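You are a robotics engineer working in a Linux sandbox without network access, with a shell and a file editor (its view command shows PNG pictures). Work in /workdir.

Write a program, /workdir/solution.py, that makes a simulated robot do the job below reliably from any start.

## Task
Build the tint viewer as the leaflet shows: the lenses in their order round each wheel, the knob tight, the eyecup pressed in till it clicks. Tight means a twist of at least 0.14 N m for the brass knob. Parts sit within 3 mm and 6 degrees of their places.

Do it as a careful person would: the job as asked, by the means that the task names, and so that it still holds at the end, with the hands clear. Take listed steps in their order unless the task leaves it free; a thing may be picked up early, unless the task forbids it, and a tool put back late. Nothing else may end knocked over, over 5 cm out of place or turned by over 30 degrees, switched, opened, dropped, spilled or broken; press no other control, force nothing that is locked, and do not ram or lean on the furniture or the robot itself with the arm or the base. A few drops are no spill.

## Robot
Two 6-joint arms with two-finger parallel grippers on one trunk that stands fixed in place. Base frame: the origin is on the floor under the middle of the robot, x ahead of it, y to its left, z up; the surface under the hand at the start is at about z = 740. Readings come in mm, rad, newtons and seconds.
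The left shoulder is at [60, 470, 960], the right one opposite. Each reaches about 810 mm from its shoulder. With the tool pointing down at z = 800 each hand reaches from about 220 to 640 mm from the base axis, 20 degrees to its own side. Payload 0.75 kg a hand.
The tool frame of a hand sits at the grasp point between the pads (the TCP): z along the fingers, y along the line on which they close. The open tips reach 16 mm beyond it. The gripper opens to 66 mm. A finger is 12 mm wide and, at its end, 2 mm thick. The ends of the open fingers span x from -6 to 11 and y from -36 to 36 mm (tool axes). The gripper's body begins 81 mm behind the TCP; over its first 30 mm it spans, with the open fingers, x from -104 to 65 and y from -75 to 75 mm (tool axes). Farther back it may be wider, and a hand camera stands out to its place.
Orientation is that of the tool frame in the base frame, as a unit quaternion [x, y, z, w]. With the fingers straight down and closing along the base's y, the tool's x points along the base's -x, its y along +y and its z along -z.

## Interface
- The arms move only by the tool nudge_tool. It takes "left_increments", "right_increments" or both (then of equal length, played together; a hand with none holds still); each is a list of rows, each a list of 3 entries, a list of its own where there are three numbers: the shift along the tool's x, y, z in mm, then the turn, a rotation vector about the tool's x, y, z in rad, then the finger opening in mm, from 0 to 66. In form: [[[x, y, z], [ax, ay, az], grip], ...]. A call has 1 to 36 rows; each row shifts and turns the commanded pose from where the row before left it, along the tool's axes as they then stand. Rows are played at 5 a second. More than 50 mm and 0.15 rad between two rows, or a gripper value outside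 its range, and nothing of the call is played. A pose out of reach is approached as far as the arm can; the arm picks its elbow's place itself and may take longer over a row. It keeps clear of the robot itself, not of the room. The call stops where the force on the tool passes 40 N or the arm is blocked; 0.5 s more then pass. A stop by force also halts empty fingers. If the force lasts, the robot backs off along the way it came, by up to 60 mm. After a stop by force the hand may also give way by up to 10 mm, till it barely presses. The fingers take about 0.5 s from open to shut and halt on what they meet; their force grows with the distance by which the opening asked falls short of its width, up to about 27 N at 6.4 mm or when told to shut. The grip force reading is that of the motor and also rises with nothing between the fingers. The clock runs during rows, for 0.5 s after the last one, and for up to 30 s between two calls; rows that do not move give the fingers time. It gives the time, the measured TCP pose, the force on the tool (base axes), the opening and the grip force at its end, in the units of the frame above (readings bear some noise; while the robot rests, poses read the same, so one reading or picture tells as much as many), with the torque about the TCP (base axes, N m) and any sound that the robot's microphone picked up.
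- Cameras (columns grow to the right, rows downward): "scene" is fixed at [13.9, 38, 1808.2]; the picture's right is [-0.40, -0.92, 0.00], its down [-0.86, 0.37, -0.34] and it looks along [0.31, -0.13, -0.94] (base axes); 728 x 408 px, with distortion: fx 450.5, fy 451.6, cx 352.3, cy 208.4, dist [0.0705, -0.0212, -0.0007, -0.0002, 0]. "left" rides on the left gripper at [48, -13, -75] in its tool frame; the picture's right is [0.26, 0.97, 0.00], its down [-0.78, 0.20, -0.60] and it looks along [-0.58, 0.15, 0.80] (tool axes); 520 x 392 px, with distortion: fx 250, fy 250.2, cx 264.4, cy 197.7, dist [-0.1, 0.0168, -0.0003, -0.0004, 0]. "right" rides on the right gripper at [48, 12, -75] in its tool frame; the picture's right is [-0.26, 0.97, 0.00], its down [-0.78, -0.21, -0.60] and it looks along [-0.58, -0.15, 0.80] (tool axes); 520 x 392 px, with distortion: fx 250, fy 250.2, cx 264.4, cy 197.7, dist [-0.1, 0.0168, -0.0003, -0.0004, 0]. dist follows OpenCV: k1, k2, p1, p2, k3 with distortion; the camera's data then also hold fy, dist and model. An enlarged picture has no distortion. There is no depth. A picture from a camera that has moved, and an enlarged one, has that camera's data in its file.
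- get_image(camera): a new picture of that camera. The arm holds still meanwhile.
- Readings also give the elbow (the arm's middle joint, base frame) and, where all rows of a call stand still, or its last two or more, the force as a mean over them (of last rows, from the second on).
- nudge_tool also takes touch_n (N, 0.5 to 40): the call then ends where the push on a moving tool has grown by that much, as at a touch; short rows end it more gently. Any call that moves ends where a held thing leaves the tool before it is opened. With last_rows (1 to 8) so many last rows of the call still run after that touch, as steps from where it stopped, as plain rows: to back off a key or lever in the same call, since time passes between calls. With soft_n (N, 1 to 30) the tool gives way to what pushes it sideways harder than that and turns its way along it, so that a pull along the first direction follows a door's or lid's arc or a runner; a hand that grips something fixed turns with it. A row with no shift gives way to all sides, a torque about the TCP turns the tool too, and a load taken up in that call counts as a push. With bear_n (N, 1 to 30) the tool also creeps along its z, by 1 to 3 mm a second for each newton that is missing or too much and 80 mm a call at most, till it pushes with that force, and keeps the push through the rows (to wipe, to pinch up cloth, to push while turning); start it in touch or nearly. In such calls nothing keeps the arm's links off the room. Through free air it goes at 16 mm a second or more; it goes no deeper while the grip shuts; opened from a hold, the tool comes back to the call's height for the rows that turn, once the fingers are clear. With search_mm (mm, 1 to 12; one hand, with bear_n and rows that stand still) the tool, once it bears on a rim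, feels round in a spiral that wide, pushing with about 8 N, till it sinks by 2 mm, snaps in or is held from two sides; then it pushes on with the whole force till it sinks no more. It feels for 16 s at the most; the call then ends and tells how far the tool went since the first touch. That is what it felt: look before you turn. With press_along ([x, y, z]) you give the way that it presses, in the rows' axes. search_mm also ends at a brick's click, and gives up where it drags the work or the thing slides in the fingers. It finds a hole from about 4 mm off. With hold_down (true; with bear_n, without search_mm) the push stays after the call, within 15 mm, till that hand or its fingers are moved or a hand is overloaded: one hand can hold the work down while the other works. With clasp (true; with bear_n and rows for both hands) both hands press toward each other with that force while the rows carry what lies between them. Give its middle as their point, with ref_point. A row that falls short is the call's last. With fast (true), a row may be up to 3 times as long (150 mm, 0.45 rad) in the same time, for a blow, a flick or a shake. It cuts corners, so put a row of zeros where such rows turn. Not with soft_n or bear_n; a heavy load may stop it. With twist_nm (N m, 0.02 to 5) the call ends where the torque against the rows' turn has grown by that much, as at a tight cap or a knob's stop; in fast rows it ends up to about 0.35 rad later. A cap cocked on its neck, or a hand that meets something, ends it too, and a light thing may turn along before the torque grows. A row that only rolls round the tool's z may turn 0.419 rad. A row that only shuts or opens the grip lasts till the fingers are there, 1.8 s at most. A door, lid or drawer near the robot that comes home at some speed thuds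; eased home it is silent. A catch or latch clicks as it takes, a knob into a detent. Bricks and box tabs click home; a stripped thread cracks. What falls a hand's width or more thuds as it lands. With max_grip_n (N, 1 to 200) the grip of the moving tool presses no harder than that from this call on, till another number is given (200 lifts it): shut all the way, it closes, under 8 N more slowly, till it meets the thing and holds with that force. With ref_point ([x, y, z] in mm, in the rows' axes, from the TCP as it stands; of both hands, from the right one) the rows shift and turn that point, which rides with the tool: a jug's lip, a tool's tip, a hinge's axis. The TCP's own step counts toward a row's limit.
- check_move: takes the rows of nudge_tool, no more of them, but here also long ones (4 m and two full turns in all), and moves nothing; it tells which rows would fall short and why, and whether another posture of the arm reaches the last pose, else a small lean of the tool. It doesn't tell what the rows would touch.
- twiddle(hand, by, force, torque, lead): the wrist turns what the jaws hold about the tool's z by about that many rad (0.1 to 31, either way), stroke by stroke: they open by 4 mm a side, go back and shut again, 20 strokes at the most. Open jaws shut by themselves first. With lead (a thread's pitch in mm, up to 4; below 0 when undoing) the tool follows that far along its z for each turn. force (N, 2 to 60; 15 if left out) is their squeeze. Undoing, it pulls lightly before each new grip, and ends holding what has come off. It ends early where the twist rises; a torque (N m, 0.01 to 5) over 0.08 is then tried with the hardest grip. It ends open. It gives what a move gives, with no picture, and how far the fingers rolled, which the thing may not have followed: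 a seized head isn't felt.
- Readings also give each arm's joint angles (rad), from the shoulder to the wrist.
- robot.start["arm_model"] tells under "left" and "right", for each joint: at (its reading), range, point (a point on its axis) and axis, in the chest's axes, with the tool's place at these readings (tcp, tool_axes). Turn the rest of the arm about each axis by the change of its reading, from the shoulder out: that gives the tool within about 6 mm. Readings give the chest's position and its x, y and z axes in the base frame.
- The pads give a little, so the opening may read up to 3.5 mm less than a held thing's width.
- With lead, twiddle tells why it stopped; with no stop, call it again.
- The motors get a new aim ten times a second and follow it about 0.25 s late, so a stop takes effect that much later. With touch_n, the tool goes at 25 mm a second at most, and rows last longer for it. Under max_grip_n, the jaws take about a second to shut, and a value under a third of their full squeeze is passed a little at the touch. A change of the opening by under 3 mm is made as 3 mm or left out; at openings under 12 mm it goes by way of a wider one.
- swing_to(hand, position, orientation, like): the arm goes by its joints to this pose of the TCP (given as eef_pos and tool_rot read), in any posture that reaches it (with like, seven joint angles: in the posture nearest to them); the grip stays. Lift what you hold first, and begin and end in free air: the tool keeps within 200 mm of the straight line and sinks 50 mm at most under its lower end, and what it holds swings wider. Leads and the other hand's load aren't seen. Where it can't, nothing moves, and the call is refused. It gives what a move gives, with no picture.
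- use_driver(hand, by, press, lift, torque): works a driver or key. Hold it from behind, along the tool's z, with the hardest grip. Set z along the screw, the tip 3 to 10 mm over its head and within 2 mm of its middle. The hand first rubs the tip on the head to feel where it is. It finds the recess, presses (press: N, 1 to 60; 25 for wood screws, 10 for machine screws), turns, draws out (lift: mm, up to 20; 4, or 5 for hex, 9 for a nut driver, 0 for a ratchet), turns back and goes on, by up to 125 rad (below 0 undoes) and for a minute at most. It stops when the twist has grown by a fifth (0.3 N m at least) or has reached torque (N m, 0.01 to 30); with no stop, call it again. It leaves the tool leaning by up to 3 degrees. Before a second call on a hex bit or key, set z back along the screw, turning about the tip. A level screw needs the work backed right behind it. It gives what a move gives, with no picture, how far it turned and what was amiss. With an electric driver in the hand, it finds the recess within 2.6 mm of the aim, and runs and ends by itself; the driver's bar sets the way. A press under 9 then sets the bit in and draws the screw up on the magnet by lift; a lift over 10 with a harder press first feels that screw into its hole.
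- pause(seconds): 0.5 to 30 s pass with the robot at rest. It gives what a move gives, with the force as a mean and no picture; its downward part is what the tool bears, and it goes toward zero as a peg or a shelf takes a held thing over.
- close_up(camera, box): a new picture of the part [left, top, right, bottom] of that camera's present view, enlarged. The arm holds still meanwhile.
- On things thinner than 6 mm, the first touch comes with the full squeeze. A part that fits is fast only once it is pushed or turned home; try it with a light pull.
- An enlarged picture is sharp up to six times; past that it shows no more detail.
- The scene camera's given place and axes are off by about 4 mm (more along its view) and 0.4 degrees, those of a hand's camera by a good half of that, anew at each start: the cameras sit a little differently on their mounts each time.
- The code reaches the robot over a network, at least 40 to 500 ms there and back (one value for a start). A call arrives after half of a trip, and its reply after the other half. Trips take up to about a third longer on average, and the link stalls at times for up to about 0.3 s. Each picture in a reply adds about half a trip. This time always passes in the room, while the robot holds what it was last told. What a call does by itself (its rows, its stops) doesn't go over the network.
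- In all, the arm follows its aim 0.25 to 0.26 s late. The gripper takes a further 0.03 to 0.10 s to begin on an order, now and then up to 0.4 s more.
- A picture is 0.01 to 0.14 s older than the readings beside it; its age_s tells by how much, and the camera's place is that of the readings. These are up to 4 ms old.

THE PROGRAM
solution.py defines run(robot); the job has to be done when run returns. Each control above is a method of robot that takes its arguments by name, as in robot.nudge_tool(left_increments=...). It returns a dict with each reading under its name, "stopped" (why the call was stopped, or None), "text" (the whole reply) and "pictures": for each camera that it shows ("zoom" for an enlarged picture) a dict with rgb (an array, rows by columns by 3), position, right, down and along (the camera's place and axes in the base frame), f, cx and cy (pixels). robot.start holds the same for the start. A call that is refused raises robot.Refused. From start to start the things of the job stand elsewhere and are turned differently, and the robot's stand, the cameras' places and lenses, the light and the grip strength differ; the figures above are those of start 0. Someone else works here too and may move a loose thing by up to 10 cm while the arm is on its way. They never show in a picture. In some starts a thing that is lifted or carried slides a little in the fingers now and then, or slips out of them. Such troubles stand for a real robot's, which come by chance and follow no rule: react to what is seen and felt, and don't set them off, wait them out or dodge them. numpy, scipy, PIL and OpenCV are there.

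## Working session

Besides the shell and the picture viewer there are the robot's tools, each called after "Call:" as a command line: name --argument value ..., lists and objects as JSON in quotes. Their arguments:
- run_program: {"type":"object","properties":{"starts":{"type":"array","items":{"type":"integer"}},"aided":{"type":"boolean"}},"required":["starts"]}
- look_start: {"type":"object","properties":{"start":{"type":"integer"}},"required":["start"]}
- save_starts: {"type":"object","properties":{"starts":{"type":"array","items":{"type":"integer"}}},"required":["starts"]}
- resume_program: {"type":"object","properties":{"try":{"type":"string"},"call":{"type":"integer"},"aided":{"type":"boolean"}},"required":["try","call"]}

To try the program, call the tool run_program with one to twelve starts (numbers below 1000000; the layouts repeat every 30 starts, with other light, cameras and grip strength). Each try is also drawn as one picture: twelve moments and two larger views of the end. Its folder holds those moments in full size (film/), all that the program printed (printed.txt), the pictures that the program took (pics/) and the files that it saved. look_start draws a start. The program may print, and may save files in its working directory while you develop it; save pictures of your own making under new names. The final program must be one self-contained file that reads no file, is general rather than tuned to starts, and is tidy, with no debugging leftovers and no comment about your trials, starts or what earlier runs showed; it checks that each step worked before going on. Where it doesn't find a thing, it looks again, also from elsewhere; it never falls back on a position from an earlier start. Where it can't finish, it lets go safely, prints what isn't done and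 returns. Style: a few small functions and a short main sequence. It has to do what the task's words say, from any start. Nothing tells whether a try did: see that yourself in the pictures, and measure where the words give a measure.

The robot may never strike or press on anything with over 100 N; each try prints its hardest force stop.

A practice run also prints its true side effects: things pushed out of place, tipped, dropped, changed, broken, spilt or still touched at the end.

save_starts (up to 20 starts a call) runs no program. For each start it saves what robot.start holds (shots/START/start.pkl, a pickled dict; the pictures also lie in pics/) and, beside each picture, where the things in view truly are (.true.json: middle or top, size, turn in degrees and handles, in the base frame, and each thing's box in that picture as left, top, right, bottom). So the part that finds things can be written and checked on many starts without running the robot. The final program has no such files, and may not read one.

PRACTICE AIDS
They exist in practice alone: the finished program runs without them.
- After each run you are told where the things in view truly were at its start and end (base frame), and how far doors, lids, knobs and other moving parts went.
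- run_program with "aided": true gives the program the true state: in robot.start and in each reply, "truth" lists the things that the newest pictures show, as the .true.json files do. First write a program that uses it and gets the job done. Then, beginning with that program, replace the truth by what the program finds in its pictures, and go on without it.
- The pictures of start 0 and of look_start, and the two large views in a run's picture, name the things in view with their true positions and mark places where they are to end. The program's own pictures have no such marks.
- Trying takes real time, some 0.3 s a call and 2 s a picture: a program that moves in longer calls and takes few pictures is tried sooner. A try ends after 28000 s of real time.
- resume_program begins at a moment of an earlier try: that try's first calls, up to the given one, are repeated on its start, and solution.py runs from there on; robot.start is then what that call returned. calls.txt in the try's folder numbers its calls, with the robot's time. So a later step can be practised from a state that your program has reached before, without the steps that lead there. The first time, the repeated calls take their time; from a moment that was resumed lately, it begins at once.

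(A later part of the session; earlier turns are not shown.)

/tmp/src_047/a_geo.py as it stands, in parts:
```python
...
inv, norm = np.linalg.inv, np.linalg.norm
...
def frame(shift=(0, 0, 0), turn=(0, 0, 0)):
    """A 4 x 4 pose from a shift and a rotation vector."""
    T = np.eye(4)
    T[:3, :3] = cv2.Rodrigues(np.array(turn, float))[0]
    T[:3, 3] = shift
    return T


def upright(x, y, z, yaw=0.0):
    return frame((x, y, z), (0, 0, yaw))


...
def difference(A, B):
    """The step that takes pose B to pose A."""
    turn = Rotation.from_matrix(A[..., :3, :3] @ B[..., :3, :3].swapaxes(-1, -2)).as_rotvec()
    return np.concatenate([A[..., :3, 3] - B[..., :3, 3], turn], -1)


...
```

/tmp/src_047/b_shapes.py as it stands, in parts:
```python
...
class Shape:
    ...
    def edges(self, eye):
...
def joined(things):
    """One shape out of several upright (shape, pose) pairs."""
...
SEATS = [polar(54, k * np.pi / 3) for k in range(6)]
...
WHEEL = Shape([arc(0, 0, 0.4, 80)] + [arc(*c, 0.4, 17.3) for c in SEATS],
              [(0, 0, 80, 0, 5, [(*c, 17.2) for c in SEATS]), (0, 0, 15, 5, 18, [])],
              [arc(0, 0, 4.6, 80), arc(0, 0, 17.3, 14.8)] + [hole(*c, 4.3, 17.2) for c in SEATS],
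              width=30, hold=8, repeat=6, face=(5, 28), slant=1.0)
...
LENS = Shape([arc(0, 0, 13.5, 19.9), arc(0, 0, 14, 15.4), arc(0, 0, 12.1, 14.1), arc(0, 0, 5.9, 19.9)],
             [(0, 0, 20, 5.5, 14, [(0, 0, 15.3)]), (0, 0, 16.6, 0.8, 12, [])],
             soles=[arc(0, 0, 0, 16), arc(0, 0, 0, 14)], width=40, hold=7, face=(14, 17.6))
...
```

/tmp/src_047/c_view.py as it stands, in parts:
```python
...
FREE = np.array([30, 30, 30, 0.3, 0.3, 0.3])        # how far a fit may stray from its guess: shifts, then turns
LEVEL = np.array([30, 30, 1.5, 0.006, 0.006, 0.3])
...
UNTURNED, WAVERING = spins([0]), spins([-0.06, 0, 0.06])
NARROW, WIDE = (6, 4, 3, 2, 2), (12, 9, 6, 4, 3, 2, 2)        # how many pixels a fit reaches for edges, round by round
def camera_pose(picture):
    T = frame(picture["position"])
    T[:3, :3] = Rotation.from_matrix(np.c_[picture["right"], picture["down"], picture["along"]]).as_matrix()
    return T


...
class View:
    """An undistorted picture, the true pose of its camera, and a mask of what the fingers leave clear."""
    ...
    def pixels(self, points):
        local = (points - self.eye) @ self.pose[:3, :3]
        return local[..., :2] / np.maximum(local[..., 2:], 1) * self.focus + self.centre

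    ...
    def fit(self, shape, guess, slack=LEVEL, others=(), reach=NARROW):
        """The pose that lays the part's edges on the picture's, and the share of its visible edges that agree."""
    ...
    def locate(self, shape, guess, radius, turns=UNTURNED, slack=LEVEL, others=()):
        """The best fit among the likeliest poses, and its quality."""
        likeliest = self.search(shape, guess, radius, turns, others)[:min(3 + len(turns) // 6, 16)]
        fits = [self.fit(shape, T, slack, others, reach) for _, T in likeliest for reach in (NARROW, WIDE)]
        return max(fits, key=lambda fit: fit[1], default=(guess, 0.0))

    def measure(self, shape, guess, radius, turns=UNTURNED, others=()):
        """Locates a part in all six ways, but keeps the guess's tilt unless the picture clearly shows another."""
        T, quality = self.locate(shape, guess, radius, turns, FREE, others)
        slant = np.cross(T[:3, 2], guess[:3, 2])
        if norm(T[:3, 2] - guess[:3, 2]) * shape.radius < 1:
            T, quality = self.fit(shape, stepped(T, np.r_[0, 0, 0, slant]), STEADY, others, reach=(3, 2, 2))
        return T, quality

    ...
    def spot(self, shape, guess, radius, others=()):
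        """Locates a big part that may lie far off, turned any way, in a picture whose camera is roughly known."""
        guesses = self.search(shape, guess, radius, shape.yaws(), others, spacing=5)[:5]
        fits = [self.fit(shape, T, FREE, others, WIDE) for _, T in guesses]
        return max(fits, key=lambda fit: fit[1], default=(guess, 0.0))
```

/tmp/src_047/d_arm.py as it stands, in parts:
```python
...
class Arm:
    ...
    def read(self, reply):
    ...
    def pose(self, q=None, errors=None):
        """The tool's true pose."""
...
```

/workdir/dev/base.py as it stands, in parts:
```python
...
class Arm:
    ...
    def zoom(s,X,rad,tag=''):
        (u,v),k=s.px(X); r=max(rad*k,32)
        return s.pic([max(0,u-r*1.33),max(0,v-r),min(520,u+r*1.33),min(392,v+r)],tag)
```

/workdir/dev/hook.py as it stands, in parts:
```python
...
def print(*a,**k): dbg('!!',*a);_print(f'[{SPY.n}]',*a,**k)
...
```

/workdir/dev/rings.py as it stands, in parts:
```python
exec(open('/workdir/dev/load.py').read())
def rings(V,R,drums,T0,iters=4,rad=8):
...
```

```bash
cd /workdir && cat src/e_calib.py; cat dev/hook.py; cat dev/ed.py; cat dev/raw.py; cat dev/build.py; cat runs/047_start23/printed.txt
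```

```text
# ---------------------------------------------------------------- calibration

TABLE, FLOOR, PLATE = 740.0, 745.0, 755.0       # heights of the table, the trays' floors and the base's top

AROUND = np.array([(0, 0), (-110, 0), (0, 110), (0, -110), (100, 0)])


class Calibration:
    """Fits both arms' errors to sightings of marks: parts that lie level at a known height."""

    def __init__(self, arms):
        self.arms, self.marks, self.sightings = arms, [], []
        self.finger_fit = dict.fromkeys(arms, 0.5)

    def add(self, arm, view, T, height, mark=None):
        """Takes in a sighting and gives its mark: a new one if there was none, or if the part must have been moved."""
        seen = (arm, arm.q, inv(view.pose) @ T)
        if mark is not None:
            self.sightings.append((*seen, mark))
            if self.adjust()[-1] < 15:
                return mark
            self.sightings.pop()
        self.marks.append(upright(*T[:2, 3], height, heading(T)))
        self.sightings.append((*seen, len(self.marks) - 1))
        self.adjust()
        return len(self.marks) - 1

    def fingers(self, arm, view):
        """Places the camera relative to the fingers, by the best sighting of them so far."""
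        if self.finger_fit[arm] > 0.93:
            return
        slack = np.array([4, 4, 4, 0.002, 0.002, 0.004])
        whole = View(view.picture, view.pose)
        T, quality = whole.locate(finger_edges(arm.gap), view.pose @ inv(arm.given_camera), 7, slack=slack)
        if quality > self.finger_fit[arm]:
            arm.camera, self.finger_fit[arm] = inv(T) @ view.pose, quality

    def adjust(self):
        """Fits errors and marks anew; gives by how many standard errors each sighting then misses."""
        n = len(ERRORS)
        arms, q, seen, mark = map(np.array, zip(*self.sightings))

        def marks(x):
            return np.array([stepped(T, np.r_[s[:2], 0, 0, 0, s[2] / 100])
                             for T, s in zip(self.marks, x[2 * n:].reshape(-1, 3))])

        def misses(x):
            cameras = np.zeros((len(q), 4, 4))
            for arm, errors in zip(self.arms, x[:2 * n].reshape(2, n) * ERRORS):
                cameras[arms == arm] = arm.pose(q[arms == arm], errors) @ arm.camera
            return difference(cameras @ seen, marks(x)[mark]) / (0.5, 0.5, 0.5, 0.002, 0.002, 0.002)

        x = np.concatenate([arm.errors / ERRORS for arm in self.arms] + [np.zeros(3 * len(self.marks))])
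        trust = np.ones((len(q), 1))
        for tolerance in (8, 4, 4):
            x = least_squares(lambda x: np.r_[(misses(x) * trust).ravel(), x[:2 * n], x[2 * n:] / 100], x, max_nfev=6).x
            miss = norm(misses(x), axis=1)
            trust = 1 / np.hypot(1, miss[:, None] / tolerance)
        for arm, errors in zip(self.arms, x[:2 * n].reshape(2, n) * ERRORS):
            arm.errors = errors
        self.marks = list(marks(x))
        return miss


def reachable(arm, make_pose, lean=0.0):
    """The pose that make_pose gives for the least lean, from this one on, at which the arm is not stretched out."""
    for lean in np.arange(lean, 0.75, 0.05):
        if arm.stretch(make_pose(lean)) < 580:
            break
    return make_pose(lean)


def find_mark(arm, calibration, shape, height, spots):
    """Looks at one spot after the other until the part shows; the arm may not be calibrated yet."""
    for spot in spots:
        point = np.array([*spot, height])
        arm.go(reachable(arm, lambda lean: arm.vantage(point, 380, arm.bearing(point), lean), -0.1))
        view = arm.look()
        calibration.fingers(arm, view)
        T, quality = view.spot(shape, frame(point), 150)
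        if quality > 0.45:
            return calibration.add(arm, view, T, height)
    raise Unfinished("a wheel or the base is nowhere to be seen")


def circle_mark(arm, calibration, shape, mark, views):
    """Sights a mark from several (distance, turn, lean), and follows it if someone moves it."""
    for distance, turn, lean in views:
        known = calibration.marks[mark]
        point = moved(known, (20 if shape is BASE else 0, 0, 0))
        T = reachable(arm, lambda lean: arm.vantage(point, distance, arm.bearing(point) + turn, lean), lean)
        if arm.joints(T) is not None:
            arm.go(T)
            view = arm.look()
            calibration.fingers(arm, view)
            T, quality = view.locate(shape, known, 30, WAVERING, FREE)
            if quality > 0.45:
                mark = calibration.add(arm, view, T, known[2, 3], mark)
            else:
                mark = find_mark(arm, calibration, shape, known[2, 3], point[:2] + AROUND)
    return mark


def calibrate(arms):
    """Calibrates both arms on the wheels and the base; gives the poses of the base and of the wheels."""
    calibration, base, wheels = Calibration(arms), None, []
    for arm in arms:
        arm.go(parking(arm))
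    for arm in arms:
        y = 310 * np.sign(arm.shoulder[1])
        wheel = find_mark(arm, calibration, WHEEL, FLOOR, (520, y) + AROUND)
        views = [(290, 1.3, 0), (230, 0.4, 0.35), (230, -0.4, -0.2), (290, -1.3, 0)]
        wheels.append(circle_mark(arm, calibration, WHEEL, wheel, views))
        if base is None:
            base = find_mark(arm, calibration, BASE, PLATE, calibration.marks[wheel][:2, 3] - (60, y) + AROUND)
        base = circle_mark(arm, calibration, BASE, base, [(300, 0.5, 0), (260, -0.5, 0.3)])
        arm.go(parking(arm))
    return calibration, calibration.marks[base], [calibration.marks[k] for k in wheels]


def parking(arm):
    return hand_pose((290, 0.85 * arm.shoulder[1], 960), 0)
# ---- development logging
import pickle, time, traceback, sys
np.set_printoptions(suppress=True, precision=2, linewidth=200)
LOG=[]
class Spy:
    def __init__(s,r): s.r=r; s.start=r.start; s.Refused=r.Refused; s.n=0; s.t=0; s.last=r.start
    def __getattr__(s,k):
        f=getattr(s.r,k)
        def g(**a):
            r=f(**a); s.n+=1; s.t=r.get('t',s.t)
            if 't' in r: s.last=r
            if r.get('truth'): s.truth=r['truth']
            if r.get('stopped'): dbg('  STOP',k,r['stopped'])
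            if k!='close_up':
                for l in r.get('text','').splitlines():
                    if l.strip() and not l.startswith(('t:','left','right','chest','stops so far')): dbg('  TEXT',l[:300],[x for x in r if not x.startswith(('left','right','chest')) and x not in('t','text','stopped','pictures')])
            LOG.append(dict(kind='call',n=s.n,name=k,args={x:(len(y) if 'incre' in x else y) for x,y in a.items()},r={x:y for x,y in r.items() if x!='pictures'}))
            return r
        return g
def packed(p): return dict(p,rgb=None,jpg=cv2.imencode('.jpg',p['rgb'],[cv2.IMWRITE_JPEG_QUALITY,93,cv2.IMWRITE_JPEG_SAMPLING_FACTOR,cv2.IMWRITE_JPEG_SAMPLING_FACTOR_444])[1])
_vi=View.__init__
def _vinit(s,picture,pose,blockers=()):
    _vi(s,picture,pose,blockers); s.rec=dict(kind='view',n=SPY.n,pic=packed(picture),pose=pose,blockers=blockers,fits=[],tag=''); LOG.append(s.rec)
View.__init__=_vinit
_vf=View.fit
def _vfit(s,shape,guess,*a,**k):
    T,q=_vf(s,shape,guess,*a,**k); name=[n for n,v in globals().items() if v is shape]
    others=k.get('others',a[1] if len(a)>1 else ())
    P,_=s.edges(shape,T,others); P=P[s.shows(P)] if len(P) else P
    s.rec['fits'].append(dict(id=len(shape.fixed),name=name[0] if name else '?',guess=guess,T=T,q=q,px=s.pixels(P).astype(np.float32))); return T,q
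View.fit=_vfit
_print=print
DBG=open('dbg.txt','w')
def dbg(*a): _print(f'[{SPY.n} {SPY.t:.0f}s]',*a,file=DBG,flush=True)
def print(*a,**k): dbg('!!',*a);_print(f'[{SPY.n}]',*a,**k)
def nm(sh): return [n for n,v in globals().items() if v is sh][0]
def deg(a): return round(float(np.degrees(a)),1)
def wrap(name,after=None,before=None,owner=None):
    f=getattr(owner,name) if owner else globals().get(name)
    if f is None: return
    def g(*a,**k):
        c=before(*a,**k) if before else None
        r=f(*a,**k)
        if after: after(r,c,*a,**k)
        return r
    setattr(owner,name,g) if owner else globals().__setitem__(name,g)
def facing(T): return round(deg(np.arctan2(-T[0,1],T[1,1])))
def d6(A,B):
    d=difference(A,B);return f'{d[:3].round(1)} {np.degrees(d[3:]).round(1)}'
def lastq(): return round(float(max([f['q'] for f in [e for e in LOG if e['kind']=='view'][-1]['fits']]+[0])),2)
wrap('route',lambda r,c,b,p,s:dbg('route NONE',p.pose()[:3,2:].T) if r is None else dbg('route',r[0].side,'lean',round(float(np.arccos(-r[1][2,2].clip(-1,1))),2),'facing',facing(p.pose()@r[1]),facing(r[2].pose()@r[1]),'from',p.pose()[:3,3].round(),'to',r[2].pose()[:3,3].round(),'' if r[2].parent else 'STOPOVER'))
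wrap('sight_work',lambda r,c,b,a:dbg('  work','NONE' if not r else d6(b.top.pose(),c[0]),'post',deg(heading(b.base.pose())-c[1]),'wheel',deg(heading(b.top.local)),[round(float(max(f['q'] for f in g)),2) for _,g in itertools.groupby([e for e in LOG if e['kind']=='view'][-1]['fits'],lambda f:f['id'])]),lambda b,a:(b.top.pose(),heading(b.base.pose())),owner=Bench)
wrap('sight',lambda r,c,b,a,p,*k:None if p is b.top else dbg('  sight',nm(p.shape),'NONE' if not r else d6(p.pose(),c),lastq()),lambda b,a,p:p.pose(),owner=Bench)
0 and wrap('find_post',lambda r,c,b,a:dbg('  post',d6(b.base.pose(),c),lastq()),lambda b,a:b.base.pose(),owner=Bench)
def _pl(r,c,a,*k,**kw): LOG.append(dict(kind='play',n=SPY.n,side=a.side,aim=a.aim.copy(),q=a.q.copy(),pose=a.pose(),force=a.force,torque=np.array(r[a.side+'_torque']),J=a.rates(a.nominal,a.q)))
wrap('play',_pl,owner=Arm)
wrap('push',lambda r,c,a,q,f:dbg('  push',f,d6(a.pose(),a.pose(q)),a.force,((a.aim-a.q)*1000).round(),'gap',a.gap),owner=Arm)
wrap('roll',lambda r,c,a,g,*k,**kw:dbg('  roll %.2f'%a.rolled(),'twist',a.twist,'lag %.3f'%(a.aim-a.q)[5],difference(a.pose(),c)[:3],a.force,r or '') if g>c0[0] else None,lambda a,*k,**kw:(c0.__setitem__(0,a.rolled()),a.pose())[1],owner=Arm)
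c0=[0]
wrap('check_hold',lambda r,c,b,a,p,*k:dbg('  hold',r,d6(p.pose(),c),lastq(),'gap',a.gap),lambda b,a,p,*k:p.pose())
wrap('settle',lambda r,c,a,T,*k,**kw:dbg('  settle',SPY.n-c,d6(a.pose(),T)),lambda *a,**k:SPY.n,owner=Arm)
wrap('grip',lambda r,c,a,o,*k:dbg('  grip',o,'gap',a.gap,d6(a.pose(),c)),lambda a,o,*k:a.pose(),owner=Arm)
LOW=[None]
def _lb(a,T,*k): LOW[0]=(T,[])
def _la(r,c,a,T,*k): dbg('  lower',' '.join(LOW[0][1]),'|',d6(a.pose(),T));LOW[0]=None
wrap('lower',_la,_lb)
def _ga(r,c,a,*P,**k):
    if LOW[0]: d=difference(a.pose(),LOW[0][0]);LOW[0][1].append(('W' if len(P)>3 else '')+f'{P[-1][2,3]-LOW[0][0][2,3]:.0f}>{d[2]:.1f}({norm(d[:2]):.1f})')
wrap('go',_ga,owner=Arm)
def _rb(b):
    if LOW[0]: dbg('  lower failed',' '.join(LOW[0][1]));LOW[0]=None
wrap('recover',None,_rb)
wrap('inspect',lambda r,c,b,sh,g,*k,**kw:dbg('inspect',nm(sh),g[:3,3].round(),lastq(),f'+ {b.parts[-1].middle().round()} tilt {deg(tilt(b.parts[-1].pose()))}' if r else ''),None,owner=Bench)
wrap('scan',None,lambda b,p,*k:dbg('scan',p.round(),k),owner=Bench)
wrap('confirm',lambda r,c,b,a,sh,T:dbg('  confirm',r,lastq()),owner=Bench)
wrap('work_place',lambda r,c,b:norm(r)>20 and dbg('work_place',r,b.base.pose()[:3,3],deg(heading(b.base.pose()))))
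wrap('name_lenses',lambda r,c,b:c and dbg('names',' '.join(f'{p.name}:{p.viewer.side[0]}:{p.middle()[0]:.0f},{p.middle()[1]:.0f}:'+','.join(f'{v:.0f}' for v in np.exp(p.colour)-8) for p in c)),lambda b:[p for p in b.parts if p.shape is LENS and p.name is None],owner=Bench)
wrap('adjust',lambda r,c,cal:dbg('adjust',r[-1].round(1),'max',r.max().round(1)),owner=Calibration)
STEP=[0];SKIP=[0];RESULTS=[]
_persist=globals().get('persist')
DEPTH=[0]
def persist(bench,what,*a):
    if DEPTH[0]: dbg('-- again',what);return _persist(bench,what,*a)
    DEPTH[0]=1
    try: return persist1(bench,what,*a)
    finally: DEPTH[0]=0
wrap('find_tray',lambda r,c,b,g:dbg('tray','NONE' if r is None else d6(r,g),lastq()),owner=Bench)
def persist1(bench,what,*a):
    STEP[0]+=1
    if STEP[0]<=SKIP[0]: return RESULTS[STEP[0]-1]
    if SKIP[0] and STEP[0]>SKIP[0]+globals().get('STEPS',99): raise SystemError('enough')
    checkpoint(f'step {STEP[0]} {what}',(bench,RESULTS));RESULTS.append(_persist(bench,what,*a));return RESULTS[-1]
def resume(robot):
    bench,res=STATE();res=[None]*globals().get("PAD",0)+res;RESULTS[:]=res;SKIP[0]=len(res)
    for a in bench.arms:a.clicked=getattr(a,'clicked',False)
    build(bench);clear_hands(bench)
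_run=globals().get('run')
def run(robot):
    global SPY
    SPY=Spy(robot); SPY.truth=robot.start.get('truth'); LOG.append(dict(kind='start',start=dict(robot.start))); t0=time.time()
    try: (globals().get('test') or (resume if 'STATE' in globals() else _run))(SPY)
    except SystemError: pass
    except Exception: print(traceback.format_exc()[-900:])
    finally:
        pickle.dump(LOG,open('log.pkl','wb')); print('real %.0f s, cpu %.0f s'%(time.time()-t0,time.process_time()))
def checkpoint(tag,state):
    import copy
    class P(pickle.Pickler):
        def persistent_id(s,o):
            if o is SPY: return 'SPY'
            if isinstance(o,Shape):
                for n,v in globals().items():
                    if v is o: return 'G'+n
            if isinstance(o,type) and globals().get(o.__name__) is o and o.__module__==Arm.__module__: return 'G'+o.__name__
    with open(f'ck_{SPY.n}.pkl','wb') as f: P(f).dump(state)
    dbg('== checkpoint',tag)
def restore(b64,n):
    import base64,io,zlib
    class U(pickle.Unpickler):
        def persistent_load(s,i): return SPY if i=='SPY' else globals()[i[1:]]
    SPY.n=n
    st=U(io.BytesIO(zlib.decompress(base64.b64decode(b64)))).load()
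    for p in st[0].parts: p.fallen=getattr(p,'fallen',False)
    if not hasattr(st[0],'blocked'): st[0].blocked=[];st[0].lost=[]
    return st
def sub(p,a,b,cnt=1):
    p='/workdir/'+p;s=open(p).read();assert s.count(a)>=1,(p,a);open(p,'w').write(s.replace(a,b) if cnt==0 else s.replace(a,b,cnt))
def between(p,a,b,new):
    p='/workdir/'+p;s=open(p).read();i=s.index(a);j=s.index(b,i) if b else len(s);open(p,'w').write(s[:i]+new+s[j:])
A,B,C,D,E,F,G,H,I='src/a_geo.py src/b_shapes.py src/c_view.py src/d_arm.py src/e_calib.py src/f_bench.py src/g_plan.py src/h_handle.py src/i_main.py'.split();HOOK='dev/hook.py'
# python3 dev/raw.py RUN first last cols : the program's own pictures between two calls -> v/a.png
import sys,glob,cv2,json,numpy as np
d='/workdir/runs/'+sys.argv[1];a,b,cols=map(int,sys.argv[2:5])
ns=[int(l.split()[0]) for l in open(d+'/calls.txt') if 'close_up' in l];fs=sorted(glob.glob(d+'/pics/*zoom.png'),key=lambda f:int(f.split('/')[-1].split('_')[0]))
assert len(ns)==len(fs),(len(ns),len(fs))
w=1560//cols;T=[]
for n,f in zip(ns,fs):
    if a<=n<=b:
        j=json.load(open(f[:-3]+'json'));T.append(cv2.putText(cv2.resize(cv2.imread(f),(w,w*3//4),interpolation=cv2.INTER_AREA),f"{n} {[round(x) for x in j['position']]}",(2,14),0,0.5,(0,255,255),1))
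T+=[0*T[0]]*(-len(T)%cols);cv2.imwrite('/workdir/v/a.png',np.vstack([np.hstack(T[k:k+cols]) for k in range(0,len(T),cols)]))
import sys,glob
src=''.join(open(f).read() for f in sorted(glob.glob('/workdir/src/*.py')))
extra=''.join('\n\n'+open(f).read() for f in sys.argv[1:])
compile(src+extra,'solution.py','exec')
open('/workdir/solution.py','w').write(src+extra)
print(len(src.splitlines()),'lines')
teal lens: it is not where it was
black lens: the left arm stopped: stopped in row 2 (left hand): the force on the tool passed its limit at 44 N (the readings are from after the stop); the commanded pose is now the measured one
black lens: the left arm stopped: stopped in row 2 (left hand): the force on the tool passed its limit at 42 N (the readings are from after the stop); the commanded pose is now the measured one
black lens: it is not where it was
The knob is tight at 0.23 N m.
The eyecup has clicked, and the tint viewer is built.
```

```bash
cd /workdir && python3 dev/raw.py 047_start23 640 760 6; sed -n '655,720p' runs/047_start23/calls.txt | cut -c1-200; ls runs/047_start23
```

```text
655 1207.2 s nudge_tool
656 1207.5 s close_up
657 1210.4 s nudge_tool
658 1210.7 s close_up
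659 1212.6 s close_up
660 1216.5 s nudge_tool
661 1220.1 s nudge_tool
662 1220.4 s close_up
663 1222.2 s close_up
664 1226.8 s nudge_tool
665 1229.9 s nudge_tool
666 1230.2 s close_up
667 1232.0 s close_up
668 1238.5 s nudge_tool
669 1238.8 s close_up
670 1240.6 s nudge_tool
671 1242.0 s nudge_tool
672 1243.5 s nudge_tool
673 1244.9 s nudge_tool
674 1246.3 s nudge_tool
675 1247.7 s nudge_tool
676 1248.8 s nudge_tool
677 1250.2 s pause
678 1252.0 s nudge_tool
679 1253.4 s nudge_tool
680 1254.4 s swing_to
681 1255.7 s pause
682 1256.7 s swing_to
683 1262.4 s nudge_tool
684 1262.8 s close_up
685 1264.8 s nudge_tool
686 1266.2 s nudge_tool
687 1267.6 s nudge_tool
688 1269.0 s nudge_tool
689 1270.4 s nudge_tool
690 1271.8 s nudge_tool
691 1273.2 s nudge_tool
692 1274.4 s nudge_tool
693 1275.7 s pause
694 1277.5 s nudge_tool
695 1278.9 s nudge_tool
696 1280.0 s swing_to
697 1281.3 s pause
698 1282.3 s swing_to
699 1288.4 s nudge_tool
700 1288.7 s close_up
701 1290.5 s nudge_tool
702 1292.0 s nudge_tool
703 1293.3 s nudge_tool
704 1294.8 s nudge_tool
705 1296.2 s nudge_tool
706 1297.6 s nudge_tool
707 1299.0 s nudge_tool
708 1300.5 s nudge_tool
709 1301.9 s nudge_tool
710 1302.2 s close_up
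711 1303.9 s pause
712 1306.2 s nudge_tool
713 1307.6 s nudge_tool
714 1308.6 s swing_to
715 1309.9 s pause
716 1310.9 s swing_to
717 1313.1 s nudge_tool
718 1313.4 s close_up
719 1321.1 s nudge_tool
720 1321.3 s close_up
calls.txt
film
film.png
pics
printed.txt
solution.py
```

View /workdir/v/a.png

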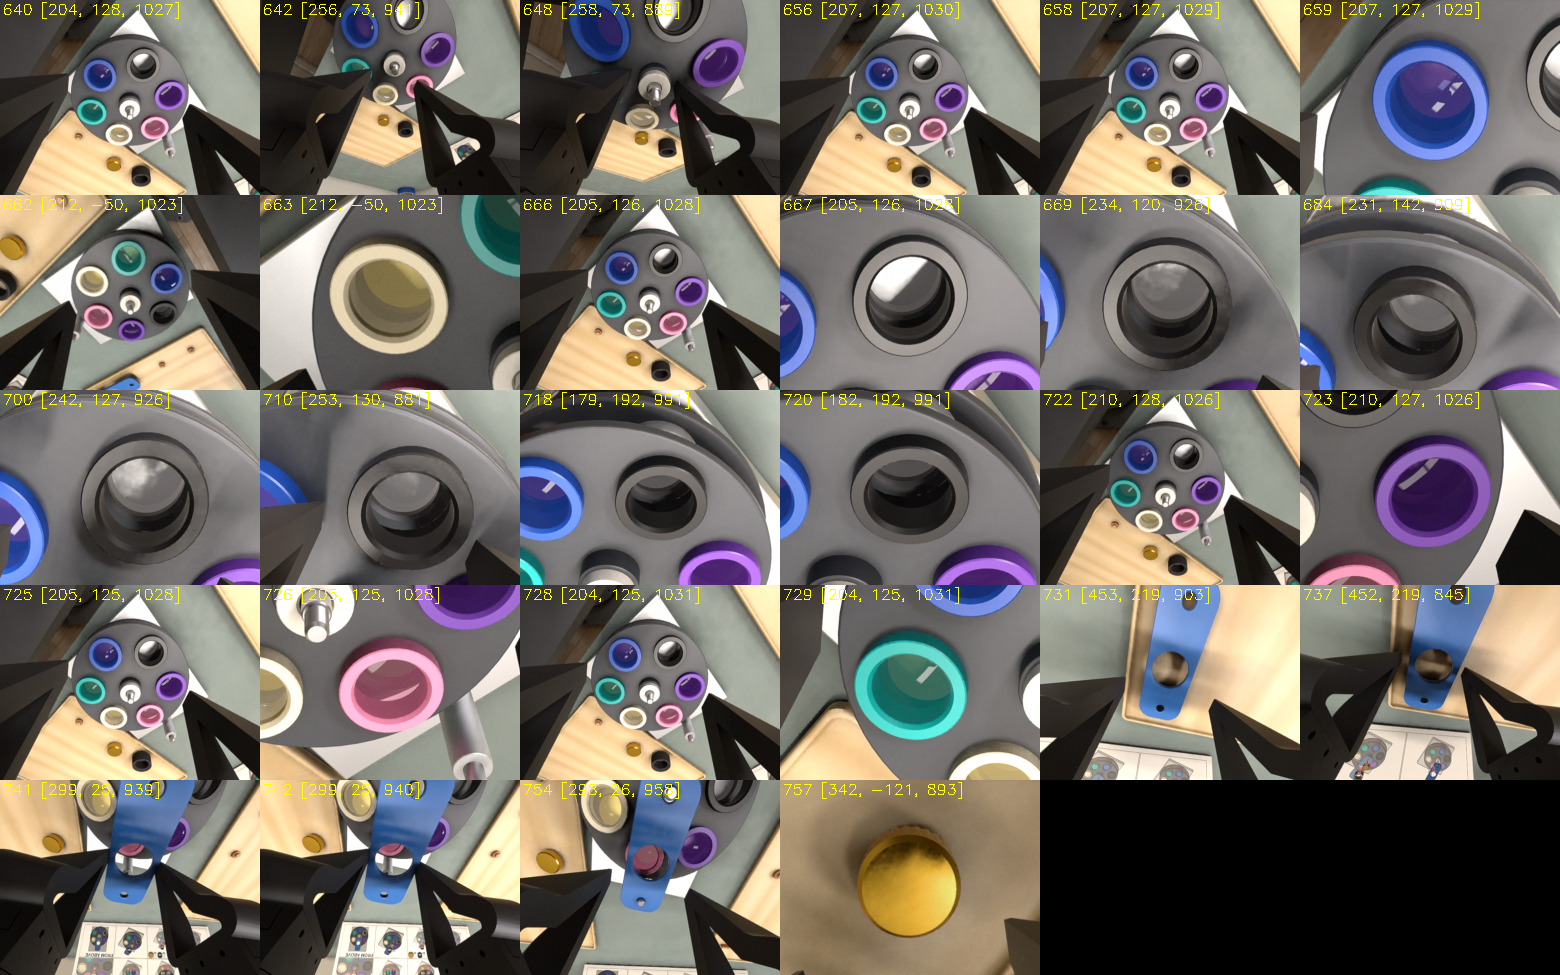

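```bash
cd /workdir && cat dev/load.py; cat dev/multi.py; cat dev/faults.py; cat dev/embeds.py; cat dev/stats.py; nproc
```

```text
import pickle,numpy as np,sys,cv2,glob
sys.path.insert(0,'/workdir/dev')
exec(''.join(open(f).read() for f in sorted(glob.glob('/workdir/src/*.py'))))
np.set_printoptions(suppress=True,precision=2,linewidth=200)
def rundir(run): return sorted(glob.glob(f'/workdir/runs/*{run}') or glob.glob(f'/workdir/runs/*{run}*'))[-1]
def log(run): return pickle.load(open(rundir(run)+'/log.pkl','rb'))
def views(run): return [e for e in log(run) if e['kind']=='view']
def view(e): return View(dict(e['pic'],rgb=cv2.imdecode(e['pic']['jpg'],1)) if 'jpg' in e['pic'] else e['pic'],e['pose'],e['blockers'])
class Fake:
    def __init__(s,start): s.start=start
def state(run,n=None):
    d=rundir(run);f=sorted(glob.glob(d+'/ck_*.pkl'),key=lambda f:int(f.split('ck_')[1][:-4]))[0] if n is None else f'{d}/ck_{n}.pkl'
    class U(pickle.Unpickler):
        def persistent_load(s,i): return None if i=='SPY' else globals()[i[1:]]
    st=U(open(f,'rb')).load()
    for p in st[0].parts: p.fallen=getattr(p,'fallen',False)
    if not hasattr(st[0],'blocked'): st[0].blocked=[];st[0].lost=[]
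    return st
def before(run,n):
    return state(run,max(k for k in (int(f.split('ck_')[1][:-4]) for f in glob.glob(rundir(run)+'/ck_*.pkl')) if k<=n))[0]
def aimed(v,b,z):
    a=min(b.arms,key=lambda a:norm(a.shoulder-v.eye));d=v.pose[:3,:3]@moved(inv(a.camera),TIP);return v.eye+d*(z-v.eye[2])/d[2]
# python3 dev/multi.py cols scale run:call,call[:raw] ...
import sys,subprocess,cv2
sys.path.insert(0,'/workdir/dev');from sheet import sheet
ims=[]
for a in sys.argv[3:]:
    p=a.split(':');subprocess.run(['python3','dev/show.py',p[0],f'c[{p[1]}]','1','1']+p[2:],capture_output=True)
    im=cv2.imread('v/a.png');ims+=[im[k:k+392] for k in range(0,len(im),392)]
sheet(ims,int(sys.argv[1]),'v/a.png',['']*len(ims),float(sys.argv[2]))
# ---- practice only: lets go of a carried part now and then, to exercise the recovery
RNG=np.random.default_rng();FAULT=dict(bench=None,count=None,done=0);RATE=globals().get('RATE',0.2);MOST=globals().get('MOST',6)
def _cl(r,c,b,a,p,*k):
    global RNG
    if FAULT['bench'] is None: RNG=np.random.default_rng(int(abs(SPY.start['left_eef_pos'][0]*977+SPY.start['pictures']['left']['f']*1e4)))
    FAULT['bench']=b;FAULT['count']=None
    if p is not b.top and FAULT['done']<MOST and RNG.random()<{KNOB:0.9,WHEEL:0.45,EYECUP:0.4,BRIDGE:0.35,SPACER:0.1,LENS:0.04}[p.shape]*(0.15 if p.fallen else 1): FAULT['count']=1
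wrap('close_on',_cl)
_play=Arm.play
def _fplay(s,rows,**o):
    b=FAULT['bench']
    if FAULT['count'] and b.held(s) and len(rows)>11 and s.opening==0:
        FAULT['count']=None;FAULT['done']+=1
        k=int(RNG.integers(2,len(rows)+1));part=b.held(s)
        rows=rows[:k]+[[r[0],r[1],min(s.gap+6,66.)] for r in (rows[k:]+s.still(2))[:2]]
        rows+=[[[0,0,0],[0,0,0],rows[-1][2]]]*2
        _play(s,rows,**o);dbg('FAULT',nm(part.shape),part.name,part.middle().round(),'base',b.base.pose()[:2,3].round());_play(s,s.still(4))
        s.lose_track();raise Mishap('(let go on purpose)')
    return _play(s,rows,**o)
Arm.play=_fplay
# python3 dev/embeds.py STEPS run:ck[:call:SHAPE:arm:x:y] ... -> /tmp/ck.py; the case is picked by the time of robot.start
import sys,base64,zlib,pickle
cases=[]
for a in sys.argv[2:]:
    run,ck,*rest=a.split(':');call=int(rest[0]) if rest else int(ck)
    L=pickle.load(open(f'runs/{run}/log.pkl','rb'));t=[e['r']['t'] for e in L if e['kind']=='call' and e['n']<=call and 't' in e['r']][-1]
    cases.append((t,base64.b64encode(zlib.compress(open(f'runs/{run}/ck_{ck}.pkl','rb').read())).decode(),call,rest[1:]))
open('/tmp/ck.py','w').write(f'''STEPS={sys.argv[1]}
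CASES={cases!r}
def STATE():
    t,s,call,rest=min(CASES,key=lambda c:abs(c[0]-SPY.start.get('t',0)))
    st=restore(s,call);b=st[0]
    if rest:
        b.name_lenses()
        for a in b.arms: a.read(SPY.start);a.lose_track();a.opening=min(a.gap,66.)
        a=b.arms[int(rest[1])];p=min(b.loose(globals()[rest[0]]),key=lambda p:norm(p.middle()[:2]-(float(rest[2]),float(rest[3]))));p.put(frame(moved(a.pose(),TIP)));b.forget(p);recover(b)
    return st
''')
print([(c[0],c[2]) for c in cases])
import sys,re,glob,collections,numpy as np
np.set_printoptions(suppress=True,precision=2,linewidth=200)
D=collections.defaultdict(list)
for f in sorted(glob.glob(f'/workdir/runs/{sys.argv[1]}_start*/dbg.txt')):
    s=re.search(r'start(\d+)',f)[1];step=''
    for l in open(f):
        m=re.match(r'\[(\d+) ',l)
        if not m: continue
        tag=f'{s}/{m[1]}'
        if 'checkpoint' in l: step=l.split()[-1]
        if m:=re.search(r'  sight (\w+) .* ([\d.]+)$',l): D['sight '+m[1]].append((float(m[2]),tag))
        if m:=re.search(r'  hold \w+ .*\] ([\d.]+) gap',l): D['hold '+step].append((float(m[1]),tag))
        if m:=re.search(r'  work .*\[([\d.]+)(?:, ([\d.]+))?\]$',l):
            D['work'].append((float(m[1]),tag))
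            if m[2]: D['under'].append((float(m[2]),tag))
        if m:=re.search(r'  lower (.*) \| \[(.*?)\]',l):
            D['-wriggles '+step].append((-m[1].count('W'),tag)); D['-left '+step].append((-float(m[2].split()[2]),tag))
        if m:=re.search(r'route \w+ lean ([\d.]+)',l): D['-lean '+step].append((-float(m[1]),tag))
        if m:=re.search(r'  hold True \[(.*?)\] \[(.*?)\]',l): D['-slid'].append((-round(float(np.linalg.norm(np.array(m[1].split(),float))),1),tag))
        if m:=re.search(r'  settle \d \[(.*?)\]',l): D['-settle'].append((-round(float(np.linalg.norm(np.array(m[1].split(),float)[:2])),1),tag))
for k,v in sorted(D.items()):
    v.sort();print(k,len(v),'med',abs(v[len(v)//2][0]),' '.join(f'{abs(a)}@{t}' for a,t in v[:int(sys.argv[2]) if len(sys.argv)>2 else 6]))
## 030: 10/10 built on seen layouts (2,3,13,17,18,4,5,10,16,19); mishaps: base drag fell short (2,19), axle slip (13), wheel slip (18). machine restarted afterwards
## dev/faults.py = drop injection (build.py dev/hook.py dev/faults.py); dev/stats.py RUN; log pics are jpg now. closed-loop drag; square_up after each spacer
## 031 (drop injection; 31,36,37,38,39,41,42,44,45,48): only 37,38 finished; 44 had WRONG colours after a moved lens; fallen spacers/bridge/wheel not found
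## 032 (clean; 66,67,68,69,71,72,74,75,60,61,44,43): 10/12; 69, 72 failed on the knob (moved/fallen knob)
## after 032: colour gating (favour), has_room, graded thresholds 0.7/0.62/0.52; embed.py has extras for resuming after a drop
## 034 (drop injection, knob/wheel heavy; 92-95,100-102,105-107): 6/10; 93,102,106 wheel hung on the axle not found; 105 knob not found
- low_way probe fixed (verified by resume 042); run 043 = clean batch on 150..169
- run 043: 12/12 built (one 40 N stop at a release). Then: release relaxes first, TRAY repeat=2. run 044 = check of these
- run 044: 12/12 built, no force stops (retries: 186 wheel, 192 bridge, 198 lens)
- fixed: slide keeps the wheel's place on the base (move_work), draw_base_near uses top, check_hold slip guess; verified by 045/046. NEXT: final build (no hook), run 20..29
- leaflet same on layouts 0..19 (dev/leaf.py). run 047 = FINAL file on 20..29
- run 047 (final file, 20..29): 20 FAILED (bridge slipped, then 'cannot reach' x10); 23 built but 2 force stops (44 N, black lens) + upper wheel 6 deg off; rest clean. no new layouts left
2
```

```bash
cd /workdir && ls runs/047_start23/pics | tail -5; cat runs/047_start23/pics/$(ls runs/047_start23/pics | grep json | tail -1); ls runs | wc -l; df -h /workdir | tail -1
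```

```text
986_zoom.png
990_zoom.json
990_zoom.png
991_zoom.json
991_zoom.png
{"position": [248.2, 135.4, 906.6], "right": [0.8633, 0.5037, -0.0309], "down": [0.3983, -0.6426, 0.6545], "along": [0.3098, -0.5773, -0.7554], "f": 214.7, "cx": 264.1, "cy": 197.1, "age_s": 0.09}141
/dev/vda        252G  8.3G   73G  11% /
```

```bash
cd /workdir && cat > dev/rawview.py <<'E'
exec(open('/workdir/dev/load.py').read())
import json
def raw(run,call):
    d='/workdir/runs/'+run
    ns=[int(l.split()[0]) for l in open(d+'/calls.txt') if 'close_up' in l];fs=sorted(glob.glob(d+'/pics/*zoom.png'),key=lambda f:int(f.split('/')[-1].split('_')[0]))
    f=fs[ns.index(call)];p=json.load(open(f[:-3]+'json'));p['rgb']=cv2.imread(f)[...,::-1].copy()
    return View(p,camera_pose(p))
def draw(v,things,col=(0,255,0),s=2):
    im=cv2.resize(v.rgb[...,::-1],None,fx=s,fy=s,interpolation=cv2.INTER_CUBIC)
    for sh,T in things:
        for u,w in v.pixels(v.edges(sh,T)[0]): cv2.circle(im,(int((u+.5)*s),int((w+.5)*s)),1,col,-1)
    return im
E
cat > /tmp/t1.py <<'E'
exec(open('/workdir/dev/rawview.py').read())
v=raw('047_start23',666)
full=joined([(WHEEL,np.eye(4))]+[(LENS,upright(*c,0)) for c in SEATS])
d=v.pose[:3,:3]@np.r_[(np.array([255,205])-v.centre)/v.focus,1];p=v.eye+d*(790-v.eye[2])/d[2]
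T,q=v.spot(full,frame(p),40);T,q=v.locate(full,T,10,WAVERING,FREE);print(T,q)
v2=raw('047_start23',667)
seats=[T@upright(*c,0) for c in SEATS]
S=min(seats,key=lambda S:norm(v2.pixels(S[:3,3])-(260,196)))
ims=[draw(v,[(full,T)]),draw(v2,[(LENS,S)])]
M,q=v2.measure(LENS,S,12,UNTURNED,[(WHEEL,T)]);print(difference(inv(S)@M,np.eye(4)),q);ims.append(draw(v2,[(LENS,M)]))
for sl in (LEVEL,FREE):
  for r in (NARROW,WIDE):
    M,q=v2.fit(LENS,S,sl,[(WHEEL,T)],r);print(difference(inv(S)@M,np.eye(4)),q)
M,q=v2.locate(LENS,S,3,UNTURNED,LEVEL,[(WHEEL,T)]);print(difference(inv(S)@M,np.eye(4)),q)
ims.append(draw(v2,[(LENS,M)]))
cv2.imwrite('v/a.png',cv2.resize(np.vstack([np.hstack(ims[:2]),np.hstack(ims[2:])]),None,fx=.75,fy=.75,interpolation=cv2.INTER_AREA))
E
python3 /tmp/t1.py
```

```text
[[  0.59  -0.81  -0.01 291.67]
 [  0.81   0.59   0.02  37.54]
 [ -0.01  -0.02   1.   787.91]
 [  0.     0.     0.     1.  ]] 0.6311845351700228
[-0.06  1.09  2.51  0.07 -0.   -0.  ] 0.6941994869476217
[ 0.1  -1.07 -1.71  0.    0.   -0.  ] 0.5429927338575283
[ 0.1  -1.07 -1.69  0.    0.   -0.  ] 0.5505614147550862
[ 0.32 -1.41 -1.42 -0.05 -0.01  0.  ] 0.5138586356199052
[ 0.12 -1.22 -2.1  -0.   -0.   -0.  ] 0.6065486945823113
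[ 0.09 -1.05 -1.67  0.    0.   -0.  ] 0.558481901276494
```

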